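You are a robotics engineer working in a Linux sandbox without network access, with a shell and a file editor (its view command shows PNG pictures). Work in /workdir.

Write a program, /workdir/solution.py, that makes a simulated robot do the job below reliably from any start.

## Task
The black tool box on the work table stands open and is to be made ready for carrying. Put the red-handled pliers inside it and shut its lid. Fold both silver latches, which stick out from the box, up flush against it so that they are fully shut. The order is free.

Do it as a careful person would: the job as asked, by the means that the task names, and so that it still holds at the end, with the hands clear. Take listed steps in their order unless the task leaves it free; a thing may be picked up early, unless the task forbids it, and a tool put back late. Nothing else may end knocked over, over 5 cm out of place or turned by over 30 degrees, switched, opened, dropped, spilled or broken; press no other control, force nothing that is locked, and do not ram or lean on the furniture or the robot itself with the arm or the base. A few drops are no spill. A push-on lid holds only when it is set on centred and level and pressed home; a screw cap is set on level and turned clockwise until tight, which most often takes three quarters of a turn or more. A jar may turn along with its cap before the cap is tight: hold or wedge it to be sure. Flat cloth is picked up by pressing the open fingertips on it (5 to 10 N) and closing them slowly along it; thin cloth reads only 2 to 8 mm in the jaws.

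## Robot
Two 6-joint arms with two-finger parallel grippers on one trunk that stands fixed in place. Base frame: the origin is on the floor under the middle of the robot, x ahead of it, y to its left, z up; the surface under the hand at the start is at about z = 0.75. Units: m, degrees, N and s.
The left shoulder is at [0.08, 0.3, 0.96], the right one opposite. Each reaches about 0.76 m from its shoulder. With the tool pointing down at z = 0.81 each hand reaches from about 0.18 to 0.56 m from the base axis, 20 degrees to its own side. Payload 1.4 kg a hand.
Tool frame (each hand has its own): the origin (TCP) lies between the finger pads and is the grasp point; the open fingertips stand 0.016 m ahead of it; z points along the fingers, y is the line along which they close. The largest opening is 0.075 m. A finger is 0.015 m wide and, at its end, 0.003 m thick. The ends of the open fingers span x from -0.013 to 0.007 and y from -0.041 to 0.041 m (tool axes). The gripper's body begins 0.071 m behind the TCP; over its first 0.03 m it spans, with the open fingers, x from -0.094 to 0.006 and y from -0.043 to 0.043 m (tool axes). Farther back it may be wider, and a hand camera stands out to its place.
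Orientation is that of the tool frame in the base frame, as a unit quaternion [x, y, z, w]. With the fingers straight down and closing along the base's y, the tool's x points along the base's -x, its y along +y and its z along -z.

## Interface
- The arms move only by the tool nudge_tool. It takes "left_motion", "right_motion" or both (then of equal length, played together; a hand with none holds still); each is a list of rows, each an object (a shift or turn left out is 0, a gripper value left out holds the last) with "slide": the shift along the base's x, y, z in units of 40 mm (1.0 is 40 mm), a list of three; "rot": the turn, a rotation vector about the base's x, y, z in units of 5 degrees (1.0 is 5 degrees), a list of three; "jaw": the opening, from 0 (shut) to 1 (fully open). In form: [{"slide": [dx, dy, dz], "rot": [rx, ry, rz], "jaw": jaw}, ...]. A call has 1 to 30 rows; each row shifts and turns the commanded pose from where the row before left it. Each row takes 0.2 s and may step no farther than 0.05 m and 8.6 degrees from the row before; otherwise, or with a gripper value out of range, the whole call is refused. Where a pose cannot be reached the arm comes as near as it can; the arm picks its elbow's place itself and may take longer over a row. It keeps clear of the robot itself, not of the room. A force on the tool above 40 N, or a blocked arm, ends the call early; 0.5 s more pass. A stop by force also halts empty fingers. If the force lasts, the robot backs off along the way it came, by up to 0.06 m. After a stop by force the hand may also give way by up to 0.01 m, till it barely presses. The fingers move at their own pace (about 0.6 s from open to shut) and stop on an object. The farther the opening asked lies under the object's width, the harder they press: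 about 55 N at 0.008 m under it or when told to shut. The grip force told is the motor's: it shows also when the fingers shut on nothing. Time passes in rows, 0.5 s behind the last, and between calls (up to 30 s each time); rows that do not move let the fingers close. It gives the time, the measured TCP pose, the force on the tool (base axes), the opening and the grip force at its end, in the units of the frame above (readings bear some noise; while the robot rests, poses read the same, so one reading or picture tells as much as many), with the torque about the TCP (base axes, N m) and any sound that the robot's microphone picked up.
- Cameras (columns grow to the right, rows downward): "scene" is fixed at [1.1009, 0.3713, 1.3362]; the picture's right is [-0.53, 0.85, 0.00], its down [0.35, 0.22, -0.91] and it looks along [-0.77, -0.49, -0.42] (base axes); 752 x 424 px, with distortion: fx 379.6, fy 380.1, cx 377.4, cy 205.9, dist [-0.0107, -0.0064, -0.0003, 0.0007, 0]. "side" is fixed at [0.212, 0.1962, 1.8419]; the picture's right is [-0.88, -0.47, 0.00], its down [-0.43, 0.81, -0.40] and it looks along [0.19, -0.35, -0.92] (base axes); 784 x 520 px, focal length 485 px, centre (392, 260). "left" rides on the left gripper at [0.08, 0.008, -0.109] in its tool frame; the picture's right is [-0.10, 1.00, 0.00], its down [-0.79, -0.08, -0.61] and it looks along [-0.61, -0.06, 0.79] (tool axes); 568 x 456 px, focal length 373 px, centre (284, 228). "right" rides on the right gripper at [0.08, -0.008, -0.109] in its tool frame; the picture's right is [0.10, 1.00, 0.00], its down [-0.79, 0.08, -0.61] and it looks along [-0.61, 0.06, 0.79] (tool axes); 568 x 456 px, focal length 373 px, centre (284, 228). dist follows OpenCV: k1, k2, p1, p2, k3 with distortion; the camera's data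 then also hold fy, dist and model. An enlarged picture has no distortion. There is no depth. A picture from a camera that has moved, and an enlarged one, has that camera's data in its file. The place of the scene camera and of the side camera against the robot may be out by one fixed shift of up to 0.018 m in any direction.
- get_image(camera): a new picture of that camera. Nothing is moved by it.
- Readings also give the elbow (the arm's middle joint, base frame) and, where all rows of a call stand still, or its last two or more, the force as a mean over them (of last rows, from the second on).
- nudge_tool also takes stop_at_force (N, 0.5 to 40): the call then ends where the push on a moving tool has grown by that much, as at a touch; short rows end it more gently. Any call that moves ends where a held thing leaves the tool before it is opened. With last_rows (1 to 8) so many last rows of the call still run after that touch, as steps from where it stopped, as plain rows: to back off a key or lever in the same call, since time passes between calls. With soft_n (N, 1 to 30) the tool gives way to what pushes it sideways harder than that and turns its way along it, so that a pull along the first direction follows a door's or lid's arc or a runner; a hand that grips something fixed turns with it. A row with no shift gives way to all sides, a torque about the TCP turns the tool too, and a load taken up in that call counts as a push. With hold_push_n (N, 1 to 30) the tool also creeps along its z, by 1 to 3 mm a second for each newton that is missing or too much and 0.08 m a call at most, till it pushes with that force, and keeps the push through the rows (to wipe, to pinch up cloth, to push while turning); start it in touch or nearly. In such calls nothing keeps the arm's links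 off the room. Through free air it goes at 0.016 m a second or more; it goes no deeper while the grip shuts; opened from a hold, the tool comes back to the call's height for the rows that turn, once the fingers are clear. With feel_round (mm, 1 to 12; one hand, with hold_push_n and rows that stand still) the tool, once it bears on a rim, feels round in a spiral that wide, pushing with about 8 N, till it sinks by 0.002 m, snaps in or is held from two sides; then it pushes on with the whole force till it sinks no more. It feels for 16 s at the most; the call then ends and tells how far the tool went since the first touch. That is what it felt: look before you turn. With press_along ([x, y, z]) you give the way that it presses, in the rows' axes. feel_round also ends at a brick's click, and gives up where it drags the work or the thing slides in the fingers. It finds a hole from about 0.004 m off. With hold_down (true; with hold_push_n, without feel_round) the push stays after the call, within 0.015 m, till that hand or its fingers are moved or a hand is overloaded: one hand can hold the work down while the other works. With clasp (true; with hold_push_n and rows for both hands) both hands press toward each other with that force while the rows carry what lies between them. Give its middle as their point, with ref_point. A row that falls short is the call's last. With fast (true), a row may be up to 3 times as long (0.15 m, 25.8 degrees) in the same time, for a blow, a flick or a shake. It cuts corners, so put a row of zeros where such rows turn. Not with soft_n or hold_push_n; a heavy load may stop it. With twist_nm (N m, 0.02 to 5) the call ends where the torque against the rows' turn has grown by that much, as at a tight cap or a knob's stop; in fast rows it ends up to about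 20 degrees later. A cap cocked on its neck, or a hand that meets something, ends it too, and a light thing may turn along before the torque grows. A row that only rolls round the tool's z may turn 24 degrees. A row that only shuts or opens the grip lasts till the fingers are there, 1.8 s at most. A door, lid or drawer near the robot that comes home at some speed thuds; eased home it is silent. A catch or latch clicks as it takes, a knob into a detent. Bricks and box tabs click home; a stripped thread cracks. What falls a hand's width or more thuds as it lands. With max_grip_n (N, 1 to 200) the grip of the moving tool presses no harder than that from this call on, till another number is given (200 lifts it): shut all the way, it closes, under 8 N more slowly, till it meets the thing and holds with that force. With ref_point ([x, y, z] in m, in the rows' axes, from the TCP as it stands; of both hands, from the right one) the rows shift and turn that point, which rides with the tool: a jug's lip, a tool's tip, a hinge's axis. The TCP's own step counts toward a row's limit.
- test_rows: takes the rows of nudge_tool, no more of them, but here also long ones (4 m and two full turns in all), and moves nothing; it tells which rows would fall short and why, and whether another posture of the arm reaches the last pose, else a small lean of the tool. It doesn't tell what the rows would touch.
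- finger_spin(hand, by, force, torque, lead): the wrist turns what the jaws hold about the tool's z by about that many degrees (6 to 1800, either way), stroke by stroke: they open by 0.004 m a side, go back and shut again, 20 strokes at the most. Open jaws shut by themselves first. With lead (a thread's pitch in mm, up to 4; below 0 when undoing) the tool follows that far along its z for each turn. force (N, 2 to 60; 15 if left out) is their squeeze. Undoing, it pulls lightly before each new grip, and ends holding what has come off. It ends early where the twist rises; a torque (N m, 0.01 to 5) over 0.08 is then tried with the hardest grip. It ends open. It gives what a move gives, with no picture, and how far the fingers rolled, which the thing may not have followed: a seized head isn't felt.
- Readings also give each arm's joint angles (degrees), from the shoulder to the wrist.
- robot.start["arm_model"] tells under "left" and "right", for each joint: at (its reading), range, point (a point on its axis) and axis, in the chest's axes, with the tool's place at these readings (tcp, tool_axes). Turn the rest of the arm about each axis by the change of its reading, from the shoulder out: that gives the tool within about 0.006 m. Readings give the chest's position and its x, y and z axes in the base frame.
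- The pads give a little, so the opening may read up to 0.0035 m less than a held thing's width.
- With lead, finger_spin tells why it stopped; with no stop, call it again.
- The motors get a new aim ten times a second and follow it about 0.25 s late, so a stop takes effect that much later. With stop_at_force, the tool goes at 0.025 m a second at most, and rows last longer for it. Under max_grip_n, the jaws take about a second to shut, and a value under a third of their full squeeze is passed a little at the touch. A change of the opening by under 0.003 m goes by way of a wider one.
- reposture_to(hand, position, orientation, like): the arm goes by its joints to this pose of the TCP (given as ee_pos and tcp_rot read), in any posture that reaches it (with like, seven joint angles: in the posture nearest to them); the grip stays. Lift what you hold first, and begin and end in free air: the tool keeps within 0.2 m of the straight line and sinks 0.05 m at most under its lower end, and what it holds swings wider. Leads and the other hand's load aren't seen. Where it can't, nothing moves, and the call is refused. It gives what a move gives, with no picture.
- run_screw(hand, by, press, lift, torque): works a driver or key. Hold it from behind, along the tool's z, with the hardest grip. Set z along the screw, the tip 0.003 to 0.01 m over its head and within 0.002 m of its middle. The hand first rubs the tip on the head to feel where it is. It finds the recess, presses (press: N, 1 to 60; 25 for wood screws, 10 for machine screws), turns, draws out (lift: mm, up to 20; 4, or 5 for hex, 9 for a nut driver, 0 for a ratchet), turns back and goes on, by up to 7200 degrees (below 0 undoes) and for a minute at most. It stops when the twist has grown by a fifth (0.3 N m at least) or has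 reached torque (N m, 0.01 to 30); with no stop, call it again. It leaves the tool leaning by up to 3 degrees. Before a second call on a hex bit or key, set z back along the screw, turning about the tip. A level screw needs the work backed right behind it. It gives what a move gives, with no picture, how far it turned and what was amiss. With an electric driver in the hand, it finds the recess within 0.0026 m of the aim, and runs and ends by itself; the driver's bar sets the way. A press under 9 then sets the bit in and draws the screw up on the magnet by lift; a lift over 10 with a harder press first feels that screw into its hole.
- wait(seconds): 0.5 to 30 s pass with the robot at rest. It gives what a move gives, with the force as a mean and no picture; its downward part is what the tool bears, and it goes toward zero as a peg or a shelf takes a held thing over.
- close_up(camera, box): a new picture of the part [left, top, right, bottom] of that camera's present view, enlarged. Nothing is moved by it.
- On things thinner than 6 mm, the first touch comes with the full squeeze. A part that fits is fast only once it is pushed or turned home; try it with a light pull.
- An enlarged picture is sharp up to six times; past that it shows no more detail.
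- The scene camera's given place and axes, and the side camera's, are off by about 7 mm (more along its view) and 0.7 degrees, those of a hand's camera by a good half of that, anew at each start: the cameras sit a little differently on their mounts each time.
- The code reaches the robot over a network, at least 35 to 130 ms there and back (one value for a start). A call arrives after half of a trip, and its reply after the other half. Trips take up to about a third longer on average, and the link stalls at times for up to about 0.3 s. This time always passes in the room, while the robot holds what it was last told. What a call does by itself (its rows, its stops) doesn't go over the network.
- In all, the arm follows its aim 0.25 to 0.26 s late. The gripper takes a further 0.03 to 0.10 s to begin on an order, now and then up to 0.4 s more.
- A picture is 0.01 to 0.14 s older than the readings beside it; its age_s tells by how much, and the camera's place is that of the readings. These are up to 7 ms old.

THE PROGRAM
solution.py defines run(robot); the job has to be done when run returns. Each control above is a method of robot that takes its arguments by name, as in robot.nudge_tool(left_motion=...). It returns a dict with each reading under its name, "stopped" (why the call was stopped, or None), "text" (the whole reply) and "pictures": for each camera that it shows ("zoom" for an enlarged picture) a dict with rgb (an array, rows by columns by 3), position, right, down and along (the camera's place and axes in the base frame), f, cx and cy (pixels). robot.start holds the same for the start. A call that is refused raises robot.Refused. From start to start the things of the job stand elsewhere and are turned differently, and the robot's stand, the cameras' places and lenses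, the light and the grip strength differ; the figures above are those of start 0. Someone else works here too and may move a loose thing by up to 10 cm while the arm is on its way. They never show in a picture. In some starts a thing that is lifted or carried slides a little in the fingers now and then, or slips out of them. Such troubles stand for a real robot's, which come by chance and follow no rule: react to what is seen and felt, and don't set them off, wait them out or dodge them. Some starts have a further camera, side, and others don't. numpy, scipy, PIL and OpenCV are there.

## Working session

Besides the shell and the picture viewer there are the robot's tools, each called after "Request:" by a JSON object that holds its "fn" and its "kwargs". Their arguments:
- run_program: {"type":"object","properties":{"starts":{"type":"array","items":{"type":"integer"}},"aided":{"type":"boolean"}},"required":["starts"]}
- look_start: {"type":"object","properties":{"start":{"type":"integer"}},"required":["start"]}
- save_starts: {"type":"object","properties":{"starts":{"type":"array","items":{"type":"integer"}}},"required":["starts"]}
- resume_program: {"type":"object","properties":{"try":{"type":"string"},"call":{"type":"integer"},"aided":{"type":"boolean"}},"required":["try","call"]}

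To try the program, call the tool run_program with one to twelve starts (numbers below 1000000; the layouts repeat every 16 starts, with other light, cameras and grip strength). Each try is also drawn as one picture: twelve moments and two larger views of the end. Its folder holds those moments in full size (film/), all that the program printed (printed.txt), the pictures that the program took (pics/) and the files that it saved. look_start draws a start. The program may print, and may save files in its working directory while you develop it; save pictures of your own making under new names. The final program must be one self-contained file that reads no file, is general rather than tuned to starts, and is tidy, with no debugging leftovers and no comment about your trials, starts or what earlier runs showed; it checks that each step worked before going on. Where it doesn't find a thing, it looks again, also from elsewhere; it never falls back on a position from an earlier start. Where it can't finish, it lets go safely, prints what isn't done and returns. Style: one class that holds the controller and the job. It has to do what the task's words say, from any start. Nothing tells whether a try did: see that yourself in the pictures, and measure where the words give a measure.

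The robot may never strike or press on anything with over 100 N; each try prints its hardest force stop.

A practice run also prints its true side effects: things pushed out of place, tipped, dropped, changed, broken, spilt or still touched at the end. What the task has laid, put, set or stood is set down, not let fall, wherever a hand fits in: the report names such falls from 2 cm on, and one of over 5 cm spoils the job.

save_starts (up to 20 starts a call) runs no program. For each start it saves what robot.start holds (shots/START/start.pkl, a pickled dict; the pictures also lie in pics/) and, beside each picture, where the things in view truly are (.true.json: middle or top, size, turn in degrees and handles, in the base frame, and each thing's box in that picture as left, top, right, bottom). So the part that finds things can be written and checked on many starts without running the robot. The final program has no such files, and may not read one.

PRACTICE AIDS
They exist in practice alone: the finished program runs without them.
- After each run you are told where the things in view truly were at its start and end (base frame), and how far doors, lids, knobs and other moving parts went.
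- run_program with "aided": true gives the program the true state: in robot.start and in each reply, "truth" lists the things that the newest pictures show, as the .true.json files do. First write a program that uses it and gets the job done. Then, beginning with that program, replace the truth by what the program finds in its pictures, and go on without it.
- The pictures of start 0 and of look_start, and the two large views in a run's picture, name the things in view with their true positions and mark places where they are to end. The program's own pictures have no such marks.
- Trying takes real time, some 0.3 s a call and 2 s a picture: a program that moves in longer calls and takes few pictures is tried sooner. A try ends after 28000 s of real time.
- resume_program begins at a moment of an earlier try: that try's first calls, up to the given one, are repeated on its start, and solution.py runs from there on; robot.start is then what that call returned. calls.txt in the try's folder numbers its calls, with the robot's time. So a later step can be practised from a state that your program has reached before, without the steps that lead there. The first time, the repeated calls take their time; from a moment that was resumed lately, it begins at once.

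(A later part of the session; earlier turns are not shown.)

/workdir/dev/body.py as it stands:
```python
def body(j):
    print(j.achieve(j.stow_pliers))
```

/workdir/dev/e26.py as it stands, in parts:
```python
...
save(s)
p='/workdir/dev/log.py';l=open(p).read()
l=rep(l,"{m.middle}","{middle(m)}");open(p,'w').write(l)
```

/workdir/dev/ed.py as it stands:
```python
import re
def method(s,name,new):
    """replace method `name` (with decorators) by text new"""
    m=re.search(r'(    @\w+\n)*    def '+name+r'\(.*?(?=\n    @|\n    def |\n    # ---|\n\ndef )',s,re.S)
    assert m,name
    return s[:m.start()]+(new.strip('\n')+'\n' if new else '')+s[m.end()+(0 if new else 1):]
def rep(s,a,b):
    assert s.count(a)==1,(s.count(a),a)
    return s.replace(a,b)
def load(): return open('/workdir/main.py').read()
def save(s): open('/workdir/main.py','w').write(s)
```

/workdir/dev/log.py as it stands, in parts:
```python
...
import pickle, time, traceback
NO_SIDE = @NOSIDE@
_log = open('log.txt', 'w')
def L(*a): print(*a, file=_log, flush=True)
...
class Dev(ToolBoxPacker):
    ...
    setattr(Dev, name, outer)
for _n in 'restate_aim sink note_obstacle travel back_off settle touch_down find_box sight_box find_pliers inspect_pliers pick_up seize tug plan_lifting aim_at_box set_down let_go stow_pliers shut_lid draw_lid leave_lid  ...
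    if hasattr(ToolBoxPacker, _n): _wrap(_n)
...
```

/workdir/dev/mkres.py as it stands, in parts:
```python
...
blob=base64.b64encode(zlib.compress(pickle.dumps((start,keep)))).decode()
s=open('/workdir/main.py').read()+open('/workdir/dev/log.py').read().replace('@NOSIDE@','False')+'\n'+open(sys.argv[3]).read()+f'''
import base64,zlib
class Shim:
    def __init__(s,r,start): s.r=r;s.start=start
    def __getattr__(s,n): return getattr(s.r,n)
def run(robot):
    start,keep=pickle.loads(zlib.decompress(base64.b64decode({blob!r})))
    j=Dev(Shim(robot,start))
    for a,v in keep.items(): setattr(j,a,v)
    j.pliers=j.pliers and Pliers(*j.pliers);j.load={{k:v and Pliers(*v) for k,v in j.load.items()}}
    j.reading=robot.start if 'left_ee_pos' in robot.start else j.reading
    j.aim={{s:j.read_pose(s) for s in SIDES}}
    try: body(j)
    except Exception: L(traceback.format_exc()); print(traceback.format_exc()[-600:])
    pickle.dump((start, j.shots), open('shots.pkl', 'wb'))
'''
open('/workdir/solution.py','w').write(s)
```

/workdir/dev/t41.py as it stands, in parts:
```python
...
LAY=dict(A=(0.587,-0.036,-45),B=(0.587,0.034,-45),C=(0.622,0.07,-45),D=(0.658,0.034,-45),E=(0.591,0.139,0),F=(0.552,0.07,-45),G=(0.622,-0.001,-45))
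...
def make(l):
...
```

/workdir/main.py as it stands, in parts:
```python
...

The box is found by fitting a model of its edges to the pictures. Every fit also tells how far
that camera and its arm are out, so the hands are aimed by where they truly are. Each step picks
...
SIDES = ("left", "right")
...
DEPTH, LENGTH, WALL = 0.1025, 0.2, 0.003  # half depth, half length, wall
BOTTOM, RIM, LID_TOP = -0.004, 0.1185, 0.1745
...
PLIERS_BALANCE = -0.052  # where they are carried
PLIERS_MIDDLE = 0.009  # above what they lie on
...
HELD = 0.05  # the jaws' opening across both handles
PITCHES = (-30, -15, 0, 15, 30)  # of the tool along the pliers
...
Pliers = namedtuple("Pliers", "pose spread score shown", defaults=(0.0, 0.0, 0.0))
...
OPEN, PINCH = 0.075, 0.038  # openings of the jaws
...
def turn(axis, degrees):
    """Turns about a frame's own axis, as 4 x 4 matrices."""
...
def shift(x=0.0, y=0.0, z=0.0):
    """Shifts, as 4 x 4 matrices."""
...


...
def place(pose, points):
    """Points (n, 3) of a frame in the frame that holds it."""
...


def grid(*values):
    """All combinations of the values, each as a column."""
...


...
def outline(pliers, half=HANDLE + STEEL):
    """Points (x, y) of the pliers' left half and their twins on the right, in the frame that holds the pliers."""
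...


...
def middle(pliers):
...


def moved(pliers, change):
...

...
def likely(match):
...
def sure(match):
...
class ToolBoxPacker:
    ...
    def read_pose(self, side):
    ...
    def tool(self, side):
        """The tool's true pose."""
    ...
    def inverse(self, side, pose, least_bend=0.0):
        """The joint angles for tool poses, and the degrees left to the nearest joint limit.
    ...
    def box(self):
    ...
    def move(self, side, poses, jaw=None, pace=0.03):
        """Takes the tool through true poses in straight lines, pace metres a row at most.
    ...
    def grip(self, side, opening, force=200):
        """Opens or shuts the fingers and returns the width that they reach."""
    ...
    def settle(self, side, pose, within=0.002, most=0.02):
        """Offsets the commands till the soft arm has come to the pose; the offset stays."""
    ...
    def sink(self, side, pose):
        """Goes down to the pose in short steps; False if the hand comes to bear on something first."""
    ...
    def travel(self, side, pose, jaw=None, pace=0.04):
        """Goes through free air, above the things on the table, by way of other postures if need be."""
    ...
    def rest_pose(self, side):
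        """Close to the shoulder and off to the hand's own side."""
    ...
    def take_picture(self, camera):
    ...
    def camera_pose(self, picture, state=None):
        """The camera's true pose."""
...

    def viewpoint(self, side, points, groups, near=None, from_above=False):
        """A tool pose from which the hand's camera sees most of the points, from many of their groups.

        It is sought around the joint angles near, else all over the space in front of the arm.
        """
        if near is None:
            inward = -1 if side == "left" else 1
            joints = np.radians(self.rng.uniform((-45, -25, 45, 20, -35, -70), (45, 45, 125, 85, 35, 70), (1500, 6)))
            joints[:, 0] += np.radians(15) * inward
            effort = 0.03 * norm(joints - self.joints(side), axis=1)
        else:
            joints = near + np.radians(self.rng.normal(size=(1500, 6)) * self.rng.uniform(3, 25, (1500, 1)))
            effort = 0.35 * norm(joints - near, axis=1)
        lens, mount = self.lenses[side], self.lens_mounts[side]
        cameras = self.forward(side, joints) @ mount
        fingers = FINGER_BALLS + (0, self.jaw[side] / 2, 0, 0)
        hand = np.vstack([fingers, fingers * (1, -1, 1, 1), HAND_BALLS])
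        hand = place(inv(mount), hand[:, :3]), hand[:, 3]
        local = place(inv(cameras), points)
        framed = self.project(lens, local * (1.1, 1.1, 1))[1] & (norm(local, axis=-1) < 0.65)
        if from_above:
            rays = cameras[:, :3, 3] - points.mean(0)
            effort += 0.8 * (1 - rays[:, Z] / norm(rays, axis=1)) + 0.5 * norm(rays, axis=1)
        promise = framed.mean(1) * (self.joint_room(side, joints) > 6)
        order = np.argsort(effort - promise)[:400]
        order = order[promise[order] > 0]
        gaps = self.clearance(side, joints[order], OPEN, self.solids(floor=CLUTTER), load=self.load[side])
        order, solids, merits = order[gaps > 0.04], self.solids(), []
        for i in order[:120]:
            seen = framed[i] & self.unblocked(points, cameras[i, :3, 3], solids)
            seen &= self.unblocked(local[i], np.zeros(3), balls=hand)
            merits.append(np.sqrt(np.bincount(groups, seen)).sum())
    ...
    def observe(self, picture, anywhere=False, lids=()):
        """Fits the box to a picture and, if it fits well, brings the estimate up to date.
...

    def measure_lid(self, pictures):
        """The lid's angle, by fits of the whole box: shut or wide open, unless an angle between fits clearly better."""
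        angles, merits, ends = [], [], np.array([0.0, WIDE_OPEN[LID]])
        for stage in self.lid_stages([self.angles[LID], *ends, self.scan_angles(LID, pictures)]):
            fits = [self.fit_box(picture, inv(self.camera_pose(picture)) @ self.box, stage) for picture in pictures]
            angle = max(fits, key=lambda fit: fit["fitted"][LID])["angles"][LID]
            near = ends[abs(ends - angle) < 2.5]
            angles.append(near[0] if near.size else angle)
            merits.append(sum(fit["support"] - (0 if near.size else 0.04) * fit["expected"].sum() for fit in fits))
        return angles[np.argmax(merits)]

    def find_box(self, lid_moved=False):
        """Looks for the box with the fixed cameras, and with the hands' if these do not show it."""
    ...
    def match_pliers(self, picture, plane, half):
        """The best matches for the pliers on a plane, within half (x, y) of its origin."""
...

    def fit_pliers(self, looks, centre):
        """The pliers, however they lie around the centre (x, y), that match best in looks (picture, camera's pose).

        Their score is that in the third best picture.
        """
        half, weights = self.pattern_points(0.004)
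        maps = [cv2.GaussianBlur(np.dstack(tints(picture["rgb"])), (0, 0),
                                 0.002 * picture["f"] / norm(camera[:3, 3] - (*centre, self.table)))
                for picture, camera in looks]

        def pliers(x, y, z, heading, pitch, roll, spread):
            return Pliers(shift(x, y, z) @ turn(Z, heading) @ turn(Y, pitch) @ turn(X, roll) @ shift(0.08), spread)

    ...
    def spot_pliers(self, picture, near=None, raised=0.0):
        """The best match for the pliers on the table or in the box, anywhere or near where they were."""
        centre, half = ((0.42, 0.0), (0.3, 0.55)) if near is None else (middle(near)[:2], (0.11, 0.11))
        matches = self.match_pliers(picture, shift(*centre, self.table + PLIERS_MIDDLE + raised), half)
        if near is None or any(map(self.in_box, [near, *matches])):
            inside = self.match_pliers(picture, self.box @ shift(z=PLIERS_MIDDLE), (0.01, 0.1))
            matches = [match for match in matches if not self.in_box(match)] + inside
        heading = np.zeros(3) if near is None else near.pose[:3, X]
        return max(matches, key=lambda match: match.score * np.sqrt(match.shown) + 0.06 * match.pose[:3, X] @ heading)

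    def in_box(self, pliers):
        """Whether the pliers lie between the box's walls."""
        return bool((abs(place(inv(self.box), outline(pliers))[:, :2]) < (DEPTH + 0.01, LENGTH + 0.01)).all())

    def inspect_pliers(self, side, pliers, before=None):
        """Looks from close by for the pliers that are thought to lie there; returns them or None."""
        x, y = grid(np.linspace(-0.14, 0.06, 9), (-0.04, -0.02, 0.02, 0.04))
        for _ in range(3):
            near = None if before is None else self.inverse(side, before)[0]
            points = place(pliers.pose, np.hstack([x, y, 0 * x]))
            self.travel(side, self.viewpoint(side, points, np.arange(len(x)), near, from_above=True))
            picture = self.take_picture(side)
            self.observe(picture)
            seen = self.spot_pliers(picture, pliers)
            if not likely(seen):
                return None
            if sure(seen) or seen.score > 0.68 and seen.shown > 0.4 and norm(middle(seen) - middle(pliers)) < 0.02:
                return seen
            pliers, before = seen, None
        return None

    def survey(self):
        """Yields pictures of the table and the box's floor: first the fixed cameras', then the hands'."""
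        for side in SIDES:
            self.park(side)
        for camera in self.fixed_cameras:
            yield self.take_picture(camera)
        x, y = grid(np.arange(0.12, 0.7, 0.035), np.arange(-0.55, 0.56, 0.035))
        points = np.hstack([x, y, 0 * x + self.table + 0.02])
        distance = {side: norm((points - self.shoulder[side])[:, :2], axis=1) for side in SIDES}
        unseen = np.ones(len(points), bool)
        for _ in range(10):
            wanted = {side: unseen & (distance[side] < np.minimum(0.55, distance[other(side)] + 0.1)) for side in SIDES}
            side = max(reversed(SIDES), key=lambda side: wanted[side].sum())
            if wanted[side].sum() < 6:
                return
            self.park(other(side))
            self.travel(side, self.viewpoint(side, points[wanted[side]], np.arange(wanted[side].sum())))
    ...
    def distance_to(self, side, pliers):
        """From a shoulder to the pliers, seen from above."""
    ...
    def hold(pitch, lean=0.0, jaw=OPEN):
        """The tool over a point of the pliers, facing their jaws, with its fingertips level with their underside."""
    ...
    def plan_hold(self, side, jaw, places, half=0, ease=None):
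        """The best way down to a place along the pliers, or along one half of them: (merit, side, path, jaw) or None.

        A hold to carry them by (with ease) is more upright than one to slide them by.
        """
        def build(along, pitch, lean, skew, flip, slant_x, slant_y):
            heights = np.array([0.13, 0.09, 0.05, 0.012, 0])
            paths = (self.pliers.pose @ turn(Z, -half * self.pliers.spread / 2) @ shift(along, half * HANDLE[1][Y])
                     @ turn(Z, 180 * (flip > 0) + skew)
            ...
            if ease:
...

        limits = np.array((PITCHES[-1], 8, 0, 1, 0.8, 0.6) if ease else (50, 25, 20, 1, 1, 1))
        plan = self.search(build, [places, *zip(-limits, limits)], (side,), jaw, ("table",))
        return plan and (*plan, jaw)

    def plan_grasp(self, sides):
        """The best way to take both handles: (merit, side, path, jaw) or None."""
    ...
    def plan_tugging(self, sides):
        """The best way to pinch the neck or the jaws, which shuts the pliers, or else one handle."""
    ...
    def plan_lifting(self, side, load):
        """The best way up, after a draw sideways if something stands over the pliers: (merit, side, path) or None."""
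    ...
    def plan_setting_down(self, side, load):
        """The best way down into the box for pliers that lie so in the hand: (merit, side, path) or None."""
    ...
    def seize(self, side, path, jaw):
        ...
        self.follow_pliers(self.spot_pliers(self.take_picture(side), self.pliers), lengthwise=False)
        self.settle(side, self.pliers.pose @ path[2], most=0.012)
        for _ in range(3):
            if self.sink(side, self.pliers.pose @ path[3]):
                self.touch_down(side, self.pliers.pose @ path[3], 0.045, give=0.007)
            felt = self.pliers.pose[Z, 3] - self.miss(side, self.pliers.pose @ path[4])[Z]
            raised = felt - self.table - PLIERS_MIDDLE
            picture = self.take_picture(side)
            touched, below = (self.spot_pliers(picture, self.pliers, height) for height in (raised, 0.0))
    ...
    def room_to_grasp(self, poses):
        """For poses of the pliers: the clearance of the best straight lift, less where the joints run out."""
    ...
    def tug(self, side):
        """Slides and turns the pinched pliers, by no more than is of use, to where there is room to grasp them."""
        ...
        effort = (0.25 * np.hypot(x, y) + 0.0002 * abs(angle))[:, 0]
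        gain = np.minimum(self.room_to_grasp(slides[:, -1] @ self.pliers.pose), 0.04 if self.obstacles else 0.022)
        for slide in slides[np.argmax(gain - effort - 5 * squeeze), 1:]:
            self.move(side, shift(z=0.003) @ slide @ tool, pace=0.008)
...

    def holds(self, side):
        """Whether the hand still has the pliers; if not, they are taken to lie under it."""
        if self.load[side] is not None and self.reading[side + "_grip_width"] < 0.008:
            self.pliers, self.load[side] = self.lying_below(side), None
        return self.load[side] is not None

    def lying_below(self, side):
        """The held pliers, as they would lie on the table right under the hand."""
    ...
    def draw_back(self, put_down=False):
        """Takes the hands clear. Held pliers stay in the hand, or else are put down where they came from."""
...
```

View /workdir/v/a.jpg

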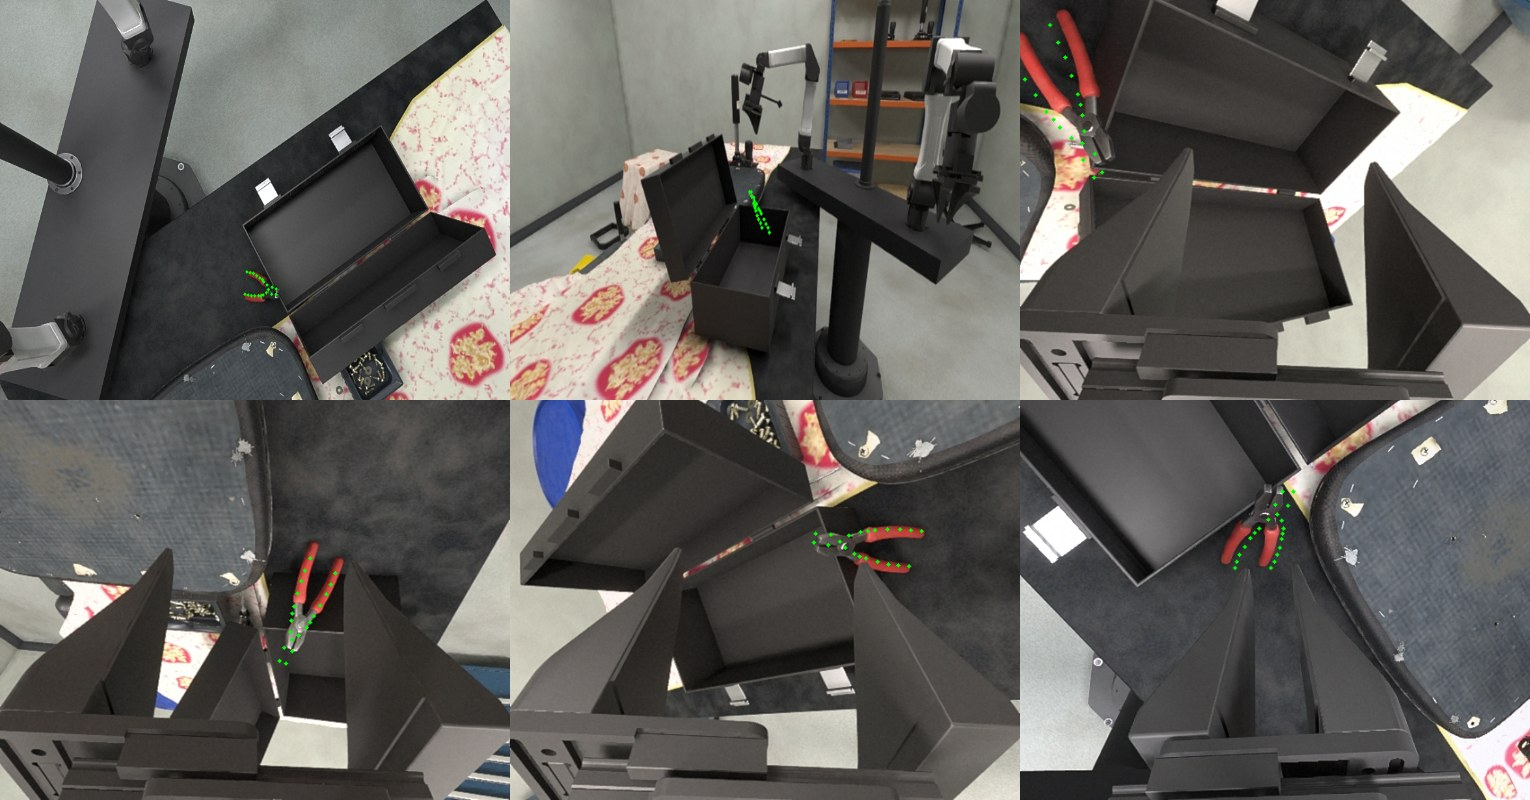

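```bash
cd /workdir/dev && cat > e34.py <<'E'
exec(open('e33.py').read())
s=load()
# viewpoint: a direction to look from
s=rep(s,"def viewpoint(self, side, points, groups, near=None, from_above=False):","def viewpoint(self, side, points, groups, near=None, bearing=None):")
s=rep(s,"""        It is sought around the joint angles near, else all over the space in front of the arm.
""","""        It is sought around the joint angles near, else all over the space in front of the arm.
        With a bearing, the camera is to be close to the points and on that side of them.
""")
s=rep(s,"""        if from_above:
            rays = cameras[:, :3, 3] - points.mean(0)
            effort += 0.8 * (1 - rays[:, Z] / norm(rays, axis=1)) + 0.5 * norm(rays, axis=1)
""","""        if bearing is not None:
            rays = cameras[:, :3, 3] - points.mean(0)
            effort += 0.8 * (1 - rays @ bearing / norm(rays, axis=1) / norm(bearing)) + 0.5 * norm(rays, axis=1)
""")
s=rep(s,'''        """The best match for the pliers on the table or in the box, anywhere or near where they were."""
''','''        """The best match for the pliers on the table or in the box, anywhere or near where they were."""
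        if near and self.aloft(near):
            return self.match_pliers(picture, near.pose, (0.03, 0.03))[0]
''')
s=method(s,'in_box','''
    def in_box(self, pliers):
        """Whether the pliers lie between the box's walls and below its rim."""
        return bool((abs(place(inv(self.box), outline(pliers))) < (DEPTH + 0.01, LENGTH + 0.01, RIM)).all())

    def aloft(self, pliers):
        """Whether the pliers are anywhere but flat on the table or on the box's floor."""
        return outline(pliers)[:, Z].max() > self.table + 0.04

    def laid_flat(self, pliers):
        """The pliers as they would lie on the table right under where they are."""
        heading = np.degrees(np.arctan2(pliers.pose[Y, X], pliers.pose[X, X]))
        pose = shift(*middle(pliers)[:2], self.table + PLIERS_MIDDLE) @ turn(Z, heading) @ shift(-PLIERS_BALANCE)
        return pliers._replace(pose=pose)
''')
s=method(s,'inspect_pliers','''
    def inspect_pliers(self, side, pliers, before=None):
        """Looks from close by for the pliers that are thought to be there; returns them or None."""
        x, y = grid(np.linspace(-0.14, 0.06, 9), (-0.04, -0.02, 0.02, 0.04))
        for _ in range(0 if self.aloft(pliers) else 3):
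            near = None if before is None else self.inverse(side, before)[0]
            points = place(pliers.pose, np.hstack([x, y, 0 * x]))
            self.travel(side, self.viewpoint(side, points, np.arange(len(x)), near, bearing=(0, 0, 1)))
            picture = self.take_picture(side)
            self.observe(picture)
            seen = self.spot_pliers(picture, pliers)
            if not likely(seen):
                break
            if sure(seen) or seen.score > 0.68 and seen.shown > 0.4 and norm(middle(seen) - middle(pliers)) < 0.02:
                return seen
            pliers, before = seen, None
        return self.triangulate_pliers(side, middle(pliers)[:2])

    def triangulate_pliers(self, side, centre):
        """Looks from several sides for pliers that may lean on something or lie on top of it; returns them or None."""
        points = np.hstack(grid(*[(-0.08, -0.03, 0.03, 0.08)] * 2, (0.02, 0.1))) + (*centre, self.table)
        x, y = (centre - self.shoulder[side][:2]) / norm(centre - self.shoulder[side][:2])
        looks = []
        for bearing in ((-y, x, 1.2), (y, -x, 1.2), (-x, -y, 1.2)):
            self.travel(side, self.viewpoint(side, points, np.arange(len(points)), bearing=bearing))
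            for picture in map(self.take_picture, [side] if looks else [side, *self.fixed_cameras]):
                self.observe(picture)
                looks.append((picture, inv(self.box) @ self.camera_pose(picture)))
        pliers = self.fit_pliers([(picture, self.box @ camera) for picture, camera in looks], centre)
        if pliers.score < 0.3:
            return None
        return pliers if self.aloft(pliers) else self.laid_flat(pliers)
''')
s=rep(s,"""        limits = np.array((PITCHES[-1], 8, 0, 1, 0.8, 0.6) if ease else (50, 25, 20, 1, 1, 1))
""","""        upright = ease and not self.aloft(self.pliers)
        limits = np.array((PITCHES[-1], 8, 0, 1, 0.8, 0.6) if upright else (50, 25, 20, 1, 1, 1))
""")
s=rep(s,"""        self.settle(side, self.pliers.pose @ path[2], most=0.012)
""","""        self.settle(side, self.pliers.pose @ path[2], most=0.012)
        if self.aloft(self.pliers):
            if self.sink(side, self.pliers.pose @ path[3]):
                self.move(side, self.pliers.pose @ path[4], pace=0.008)
                self.settle(side, self.pliers.pose @ path[4], within=0.003, most=0.015)
            return self.grip(side, 0.0)
""")
s=rep(s,"""        gain = np.minimum(self.room_to_grasp(slides[:, -1] @ self.pliers.pose), 0.04 if self.obstacles else 0.022)
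""","""        ends = slides[:, -1] @ self.laid_flat(self.pliers).pose
        gain = np.minimum(self.room_to_grasp(ends), 0.04 if self.obstacles else 0.022)
""")
s=method(s,'holds','''
    def holds(self, side):
        """Whether the hand still has the pliers; if not, it is noted where they have left it."""
        if self.load[side] is not None and self.reading[side + "_grip_width"] < 0.008:
            self.pliers, self.load[side] = moved(self.load[side], self.tool(side)), None
        return self.load[side] is not None
''')
s=method(s,'lying_below','')
s=rep(s,"self.pliers, self.load[side] = self.lying_below(side), None","self.pliers, self.load[side] = self.laid_flat(moved(self.load[side], self.tool(side))), None")
save(s)
E
python e34.py && cd .. && awk 'length>120{print FILENAME": "FNR}' main.py; grep -n "from_above\|lying_below" main.py dev/log.py; cat dev/t41.py
```

```text
import sys,types
from rp import *
np.set_printoptions(suppress=True, precision=3, linewidth=200)
LAY=dict(A=(0.587,-0.036,-45),B=(0.587,0.034,-45),C=(0.622,0.07,-45),D=(0.658,0.034,-45),E=(0.591,0.139,0),F=(0.552,0.07,-45),G=(0.622,-0.001,-45))
d=shots('30:267')
class K(ToolBoxPacker):
    def joints(s,side): return s.q[side]
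    def move(s,side,poses,jaw=None,pace=0): s.q[side]=s.inverse(side,np.reshape(poses,(-1,4,4))[-1])[0]
    def release(s,side): pass
    def back_off(s,side): pass
    def search(s,*a,**k):
        s.last=super().search(*a,**k);return s.last
def make(l):
    j=K(R(d[0]));j.state[0]=[LAY[l][0],LAY[l][1],0.762,0.035*(l!='E'),0,np.radians(LAY[l][2])];j.box_found=True
    j.q={s:j.inverse(s,j.rest_pose(s))[0] for s in SIDES};return j
def trial(j,x,y,h,spread=0):
    j.pliers=Pliers(shift(x,y,j.table+PLIERS_MIDDLE)@turn(Z,h)@shift(-PLIERS_BALANCE),spread)
    out=''
    for n in range(4):
        j.q={s:j.inverse(s,j.rest_pose(s))[0] for s in SIDES};j.load={s:None for s in SIDES}
        sides=[s for s in SIDES if j.distance_to(s,j.pliers)<0.6]
        g=j.plan_grasp(sides)
        if g:
            side=g[1];j.move(side,g[2]);j.load[side]=Pliers(inv(j.tool(side))@j.pliers.pose)
            try: j.lift_out(side)
            except RuntimeError: return out+' NOLIFT'
            gap=j.clearance(side,j.inverse(side,j.way_up)[0],HELD,j.solids(),('table',),j.load[side])[1:].min()
            out+=f" grasp {side[0]} {g[0]:.1f} lift {j.last[0]:.1f} gap {gap*1000:.0f} draw {norm((j.way_up[1]-j.way_up[0])[:2,3])*1000:.0f}"
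            p=j.plan_setting_down(side,j.load[side])
            if not p: return out+' NOSET'
            try: j.travel(side,p[2][0],HELD)
            except RuntimeError: return out+' NOWAY'
            return out+f' set {p[0]:.1f}'
        g=j.plan_tugging(sides)
        if not g: return out+' NOTUG'
        side=g[1];j.move(side,g[2]);b=j.pliers;j.tug(side);c=j.pliers.pose@inv(b.pose)
        j.pliers=j.pliers._replace(spread=0)
        out+=f" tug {side[0]} {g[0]:.1f} {np.round((middle(j.pliers)-middle(b))[:2]*1000)} {np.degrees(np.arctan2(c[1,0],c[0,0])):.0f};"
    return out+' STUCK'
if __name__=='__main__':
    rng=np.random.default_rng(int(sys.argv[1]));J={l:make(l) for l in LAY}
    print('F',trial(J['F'],0.272,-0.024,-1.6),flush=True)
    n=0
    while n<int(sys.argv[2]):
        l=rng.choice(list(LAY));j=J[l];x,y,h=rng.uniform(0.18,0.5),rng.uniform(-0.35,0.25),rng.uniform(-180,180)
        p=Pliers(shift(x,y,j.table+PLIERS_MIDDLE)@turn(Z,h)@shift(-PLIERS_BALANCE))
        o=place(inv(j.box),outline(p));gap=distances(o,shift(),(DEPTH,LENGTH,1)).min()
        if gap<0.006: continue
        if gap>0.06 and x>0.26 and rng.uniform()<0.8: continue
        n+=1;print(l,f"{x:.3f} {y:.3f} {h:.0f} box {gap*1000:.0f}",trial(j,x,y,h),flush=True)
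```

```bash
cd /workdir/dev && cat > t52.py <<'E'
from t41 import *
def propped(j,rng):
    while True:
        kind=rng.choice(['end','end','front','seat','corner'])
        tilt=rng.uniform(42,68);jaws_up=rng.uniform()<0.6;skew=rng.uniform(-25,25)
        if kind=='seat':
            return kind,Pliers(shift(rng.uniform(.42,.55),rng.uniform(-.4,-.25),0.83)@turn(Z,rng.uniform(-180,180)))
        if kind=='corner':
            return kind,Pliers(j.box@shift(-DEPTH+0.04,-LENGTH+0.04,RIM+0.009)@turn(Z,-45+180*jaws_up+skew/2)@shift(0.047))
        wall=shift(rng.uniform(-.07,.07),-LENGTH)@turn(Z,90) if kind=='end' else shift(-DEPTH,rng.choice([rng.uniform(-.06,.06),rng.uniform(-.19,-.16)]))
        s=np.sin(np.radians(tilt));L=min(0.165,(RIM+0.004)/s)
        f=j.box@wall@shift(-0.012)@turn(Z,skew)@shift(-L*np.cos(np.radians(tilt)),0,0.002)@turn(Y,-tilt)
        return f'{kind} {tilt:.0f} {"jaws" if jaws_up else "handles"}',Pliers(f@(shift(0.125) if jaws_up else shift(0.04)@turn(Z,180)),4)
def trial(j):
    out=''
    for n in range(4):
        j.q={s:j.inverse(s,j.rest_pose(s))[0] for s in SIDES};j.load={s:None for s in SIDES}
        sides=[s for s in SIDES if j.distance_to(s,j.pliers)<0.6]
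        g=j.plan_grasp(sides)
        if g:
            side=g[1]
            try: j.travel(side,g[2][0],OPEN)
            except RuntimeError: return out+' NOWAYIN'
            j.move(side,g[2]);load=Pliers(inv(j.tool(side))@j.pliers.pose)
            out+=f" grasp {side[0]} {g[0]:.1f} pitch {np.degrees(np.arcsin(load.pose[2,0])):.0f} tool {np.degrees(np.arccos(-j.tool(side)[2,2])):.0f}"
            l=j.plan_lifting(side,load)
            if l:
                j.load[side]=load;j.move(side,l[2])
                p=j.plan_setting_down(side,load)
                if not p: return out+' NOSET'
                try: j.travel(side,p[2][0],HELD)
                except RuntimeError: return out+' NOWAY'
                z=place(p[2][-1],outline(load))[:,Z]
                return out+f' lift {l[0]:.1f} set {p[0]:.1f} fall {(z.mean()-z.min())*1000:.0f}'
            out+=' NOLIFT'
        else:
            g=j.plan_tugging(sides)
            if not g: return out+' NOTUG'
            side=g[1];j.move(side,g[2])
        b=j.pliers;j.tug(side);c=j.pliers.pose@inv(b.pose)
        out+=f" tug {side[0]} {g[0]:.1f} {np.round((middle(j.pliers)-middle(b))[:2]*1000)} {np.degrees(np.arctan2(c[1,0],c[0,0])):.0f};"
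        return out
rng=np.random.default_rng(int(sys.argv[1]));J={l:make(l) for l in LAY}
for n in range(int(sys.argv[2])):
    l=rng.choice(list(LAY));j=J[l];k,j.pliers=propped(j,rng)
    print(l,k,middle(j.pliers),trial(j),flush=True)
E
export OMP_NUM_THREADS=1 OPENBLAS_NUM_THREADS=1; (timeout 500 python t52.py 1 20 > /tmp/a1 2>&1 & timeout 500 python t52.py 2 20 > /tmp/a2 2>&1; wait); cat /tmp/a1 /tmp/a2 | sort -k2,2 -k4,4
```

```text
C corner [0.461 0.003 0.884]  grasp l 3.4 pitch 37 tool 36 lift 1.5 set 2.4 fall 3
F corner [0.391 0.003 0.884]  grasp l 3.7 pitch 25 tool 24 lift 1.5 set 2.4 fall 3
F corner [ 0.391 -0.007  0.884]  grasp r 3.6 pitch 30 tool 32 lift 1.5 set 2.4 fall 3
F corner [ 0.392 -0.007  0.884]  grasp l 3.4 pitch -32 tool 31 lift 1.5 set 2.5 fall 3
A corner [ 0.426 -0.103  0.884]  grasp r 3.5 pitch -41 tool 43 lift 1.4 set 2.5 fall 3
B corner [ 0.427 -0.043  0.884]  grasp r 3.3 pitch 43 tool 44 lift 1.5 set 2.5 fall 2
B corner [ 0.427 -0.043  0.884]  grasp r 3.4 pitch 35 tool 37 lift 1.5 set 2.4 fall 3
C corner [ 0.461 -0.007  0.884]  grasp l 3.4 pitch -42 tool 40 lift 1.5 set 2.4 fall 3
C corner [ 0.461 -0.007  0.884]  grasp l 3.4 pitch -45 tool 44 lift 1.5 set 2.3 fall 2
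D corner [ 0.497 -0.033  0.884]  grasp l 3.1 pitch 50 tool 48 lift 1.4 set 2.2 fall 6
D corner [ 0.497 -0.043  0.884]  grasp r 2.9 pitch 35 tool 37 lift 1.4 set 2.1 fall 16
E corner [ 0.532 -0.025  0.889]  grasp l 3.5 pitch -42 tool 42 lift 1.5 set 2.4 fall 4
A end 42 handles [ 0.343 -0.167  0.817]  grasp r 3.6 pitch 14 tool 30 lift 2.0 set 2.1 fall 13
A end 50 handles [ 0.364 -0.177  0.825]  grasp r 4.7 pitch -14 tool 65 lift 2.2 set 2.3 fall 4
B end 43 handles [ 0.436 -0.193  0.817]  grasp r 4.5 pitch -17 tool 62 lift 2.2 set 2.3 fall 8
B end 64 handles [ 0.399 -0.109  0.839]  grasp r 3.5 pitch 8 tool 58 lift 2.2 set 0.8 fall 4
C end 48 handles [ 0.462 -0.139  0.824]  grasp r 3.6 pitch -0 tool 50 lift 2.2 set 0.8 fall 16
F end 50 handles [ 0.37  -0.11   0.825]  grasp l 4.3 pitch 22 tool 29 lift 2.0 set 2.4 fall 3
A end 47 jaws [ 0.353 -0.186  0.808]  grasp r 3.4 pitch -17 tool 31 lift 2.2 set 1.3 fall 12
A end 49 jaws [ 0.461 -0.287  0.81 ]  grasp r 4.7 pitch -15 tool 36 lift 2.2 set 2.4 fall 5
A end 64 jaws [ 0.414 -0.205  0.821]  grasp r 4.4 pitch -2 tool 64 lift 2.3 set 2.1 fall 13
C end 51 jaws [ 0.475 -0.157  0.812]  grasp r 3.6 pitch 0 tool 53 lift 2.2 set 1.1 fall 12
C end 56 jaws [ 0.446 -0.112  0.816]  grasp l 4.3 pitch 0 tool 58 lift 2.1 set 2.3 fall 4
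E end 63 jaws [ 0.562 -0.101  0.829]  grasp r 4.2 pitch -14 tool 49 lift 2.2 set 2.0 fall 12
F end 52 jaws [ 0.317 -0.064  0.812]  grasp l 4.4 pitch -43 tool 10 lift 2.1 set 2.4 fall 3
F end 56 jaws [ 0.382 -0.12   0.816]  grasp r 4.0 pitch 4 tool 62 lift 2.2 set 1.6 fall 16
F end 56 jaws [ 0.41  -0.147  0.816]  grasp r 3.8 pitch 4 tool 62 lift 2.2 set 1.4 fall 18
G end 53 jaws [ 0.419 -0.168  0.814]  grasp r 3.9 pitch 5 tool 61 lift 2.3 set 1.3 fall 15
E front 45 handles [0.425 0.171 0.829]  grasp l 3.9 pitch -16 tool 60 lift 2.2 set 2.4 fall 1
E front 55 handles [ 0.446 -0.021  0.84 ]  grasp l 3.1 pitch 15 tool 40 lift 2.1 set 2.4 fall 0
F front 45 handles [0.31  0.061 0.823]  grasp r 3.8 pitch 34 tool 12 lift 2.0 set 2.5 fall 3
A front 55 jaws [0.461 0.058 0.823]  grasp l 4.2 pitch -23 tool 33 lift 2.2 set 2.3 fall 6
D front 67 jaws [0.537 0.106 0.83 ]  grasp l 3.4 pitch -16 tool 52 lift 2.2 set 2.2 fall 9
F front 59 jaws [0.481 0.211 0.829]  grasp l 3.3 pitch 2 tool 62 lift 2.2 set 2.4 fall 2
E seat [ 0.443 -0.31   0.83 ]  grasp r 3.9 pitch 0 tool 0 lift 2.4 set 1.8 fall 14
D seat [ 0.475 -0.271  0.83 ]  grasp r 3.9 pitch -30 tool 30 lift 2.4 set 2.2 fall 11
C seat [ 0.476 -0.314  0.83 ]  grasp r 4.1 pitch 30 tool 30 lift 2.5 set 2.1 fall 17
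A seat [ 0.483 -0.276  0.83 ]  grasp r 4.4 pitch -43 tool 43 lift 1.2 set 2.5 fall 3
F seat [ 0.536 -0.274  0.83 ]  grasp r 4.5 pitch -34 tool 34 lift 2.3 set 2.5 fall 3
G seat [ 0.579 -0.31   0.83 ]  grasp r 0.5 pitch -28 tool 36 lift 2.4 set 2.4 fall 3
```

```bash
cd /workdir && cmp solution.py dev/main_v32.py && echo "solution.py = tested v32"; wc -l main.py; python -c "import ast;ast.parse(open('main.py').read())"; sed -n 40,48p runs/036_start707077/calls.txt
```

```text
solution.py = tested v32
1650 main.py
40 102.5 s nudge_tool
41 102.5 s get_image
42 102.6 s get_image
43 114.5 s nudge_tool
44 116.1 s nudge_tool
45 122.7 s nudge_tool
46 126.9 s nudge_tool
47 127.7 s reposture_to
48 127.7 s get_image
```

Request:
{"fn": "save_starts", "kwargs": {"starts": [707077]}}

```text
shots/707077: start.pkl, pics/000_scene.true.json, pics/000_right.true.json, pics/000_left.true.json, pics/000_side.true.json
```

```bash
cd /workdir/dev && python - <<'E'
s=open('log.py').read()
if 'def fit_pliers' not in s:
    s=s.replace("    def measure_lid(self, pictures):",'''    def fit_pliers(self, looks, centre):
        m = super().fit_pliers(looks, centre)
        L('  ' * self.depth + f"fit3d score {m.score:.2f} at {place(m.pose, [(-0.047, 0, 0)])[0]} x {m.pose[:3, X]} z {m.pose[:3, Z]} spread {m.spread:.0f} eyes {[c[:3, 3].round(2).tolist() for _, c in looks]} truth {self.truth.get('pliers')}")
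        return m
    def measure_lid(self, pictures):''',1)
    s=s.replace("find_pliers inspect_pliers","find_pliers triangulate_pliers inspect_pliers")
    open('log.py','w').write(s)
E
cat > mkres2.py <<'E'
# python mkres2.py START body.py [noside] -> dev solution that takes the saved start and runs body(j) from a resumed moment
import sys,pickle,base64,zlib,numpy as np
start=pickle.load(open(f'/workdir/shots/{sys.argv[1]}/start.pkl','rb'))
start['pictures']={k:{**v,'rgb':np.zeros_like(v['rgb'])} for k,v in start['pictures'].items() if not(k=='side' and len(sys.argv)>3)}
blob=base64.b64encode(zlib.compress(pickle.dumps(start))).decode()
s=open('/workdir/main.py').read()+open('/workdir/dev/log.py').read().replace('@NOSIDE@','False')+'\n'+open(sys.argv[2]).read()+f'''
import base64,zlib
class Shim:
    def __init__(s,r,start): s.r=r;s.start=start
    def __getattr__(s,n): return getattr(s.r,n)
def run(robot):
    start=pickle.loads(zlib.decompress(base64.b64decode({blob!r})))
    j=Dev(Shim(robot,start))
    j.reading=robot.start if 'left_ee_pos' in robot.start else j.reading
    j.aim={{s:j.read_pose(s) for s in SIDES}}
    try: body(j)
    except Exception: L(traceback.format_exc()); print(traceback.format_exc()[-600:])
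    pickle.dump((start, j.shots), open('shots.pkl', 'wb'))
'''
open('/workdir/solution.py','w').write(s)
E
cat > b50.py <<'E'
def body(j):
    j.jaw['left']=0.0
    j.load['left']=Pliers(inv(shift(PLIERS_BALANCE)@j.hold(0)))
    j.find_box()
    j.draw_back()
    j.run()
E
python mkres2.py 707077 b50.py && python -c "import ast;ast.parse(open('/workdir/solution.py').read())"
```

```text
(no output)
```

Request:
{"fn": "resume_program", "kwargs": {"try": "036_start707077", "call": 43, "aided": true}}

```text
start 707077: the program ran to its end; ended at 1620 s after 531 calls; force stops 0; side effects: none; picture: runs/038_start707077/film.png
truly, at the start (base frame, m): pliers middle [0.298, -0.154, 0.758], turned 14.0 degrees; tool box top [0.622, 0.07, 0.76], turned -135.0 degrees; tool box lid middle [0.742, -0.059, 0.975], turned to 105.0 degrees (shut 0.0, open 105.0); left catch middle [0.607, 0.236, 0.841], turned to 100.0 degrees (shut 0.0, open 100.0); right catch middle [0.452, 0.081, 0.835], turned to 100.0 degrees (shut 0.0, open 100.0); screw middle [0.537, -0.221, 0.821], turned -135.0 degrees; chair seat middle [0.538, -0.492, 0.79], turned -135.0 degrees; tool box middle [0.621, 0.069, 0.82], turned -135.0 degrees; screw middle [0.713, -0.192, 0.769], turned 156.0 degrees; washer middle [0.731, -0.283, 0.751], turned -135.0 degrees; screw middle [0.732, -0.197, 0.771], turned -19.0 degrees; screw middle [0.74, -0.206, 0.77], turned -131.0 degrees; screw middle [0.753, -0.229, 0.766], turned -109.0 degrees; screw middle [0.757, -0.247, 0.766], turned -138.0 degrees; screw middle [0.744, -0.181, 0.767], turned 75.0 degrees; screw middle [0.749, -0.2, 0.771], turned -158.0 degrees
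truly, at the end (base frame, m): pliers middle [0.465, -0.087, 0.829], turned -18.0 degrees; tool box top [0.623, 0.076, 0.76], turned -138.0 degrees; tool box lid middle [0.736, -0.059, 0.975], turned to 105.0 degrees (shut 0.0, open 105.0); left catch middle [0.616, 0.244, 0.842], turned to 100.0 degrees (shut 0.0, open 100.0); right catch middle [0.453, 0.096, 0.835], turned to 100.0 degrees (shut 0.0, open 100.0); flat screwdriver middle [0.336, -0.679, 0.764], turned -39.0 degrees; chair seat middle [0.538, -0.492, 0.79], turned -135.0 degrees; tension knob middle [0.159, -0.78, 0.846], turned to 720.0 degrees (shut 0.0, open 2160.0); screw middle [0.537, -0.221, 0.821], turned -135.0 degrees; gas lift column middle [0.221, -0.834, 1.078], slid to 0.1 (shut 0.0, open 0.1); screw middle [0.622, -0.316, 0.821], turned -135.0 degrees; rocking housing middle [0.201, -0.816, 0.809], turned to -0.0 degrees (shut 0.0, open 12.0)
truly, parts that move: tool box lid turns from 0 (shut) to 105 (open) degrees: 105 at the start, 105 to 105 on the way, 105 at the end; left catch turns from 0 (shut) to 100 (open) degrees: 100 at the start, 100 to 100 on the way, 100 at the end; right catch turns from 0 (shut) to 100 (open) degrees: 100 at the start, 100 to 100 on the way, 100 at the end; gas lift column slides from 0 (shut) to 100 (open) mm: 100 at the start, 100 to 100 on the way, 100 at the end; rocking housing turns from 0 (shut) to 12 (open) degrees: -0 at the start, -0 to -0 on the way, -0 at the end; tension knob turns from 0 (shut) to 2160 (open) degrees: 720 at the start, 720 to 720 on the way, 720 at the end
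Trying again: the pliers were not caught by both handles.
Trying again: the pliers were not caught by both handles.
Trying again: the pliers have moved.
Trying again: the pliers are no longer where they were.
Trying again: the pliers were not caught by both handles.
Trying again: the pliers were not caught by both handles.
Trying again: the pliers were not caught by both handles.
Trying again: the pliers are no longer where they were.
Trying again: the pliers are no longer where they were.
Trying again: the pliers are no longer where they were.
Trying again: the pliers were not caught by both handles.
Trying again: the pliers are no longer where they were.
Trying again: the pliers are no longer where they were.
Trying again: the pliers are no longer where they were.
Not done: the pliers are not in the box; the lid is not shut; the right latch is not shut; the left latch is not shut.
```

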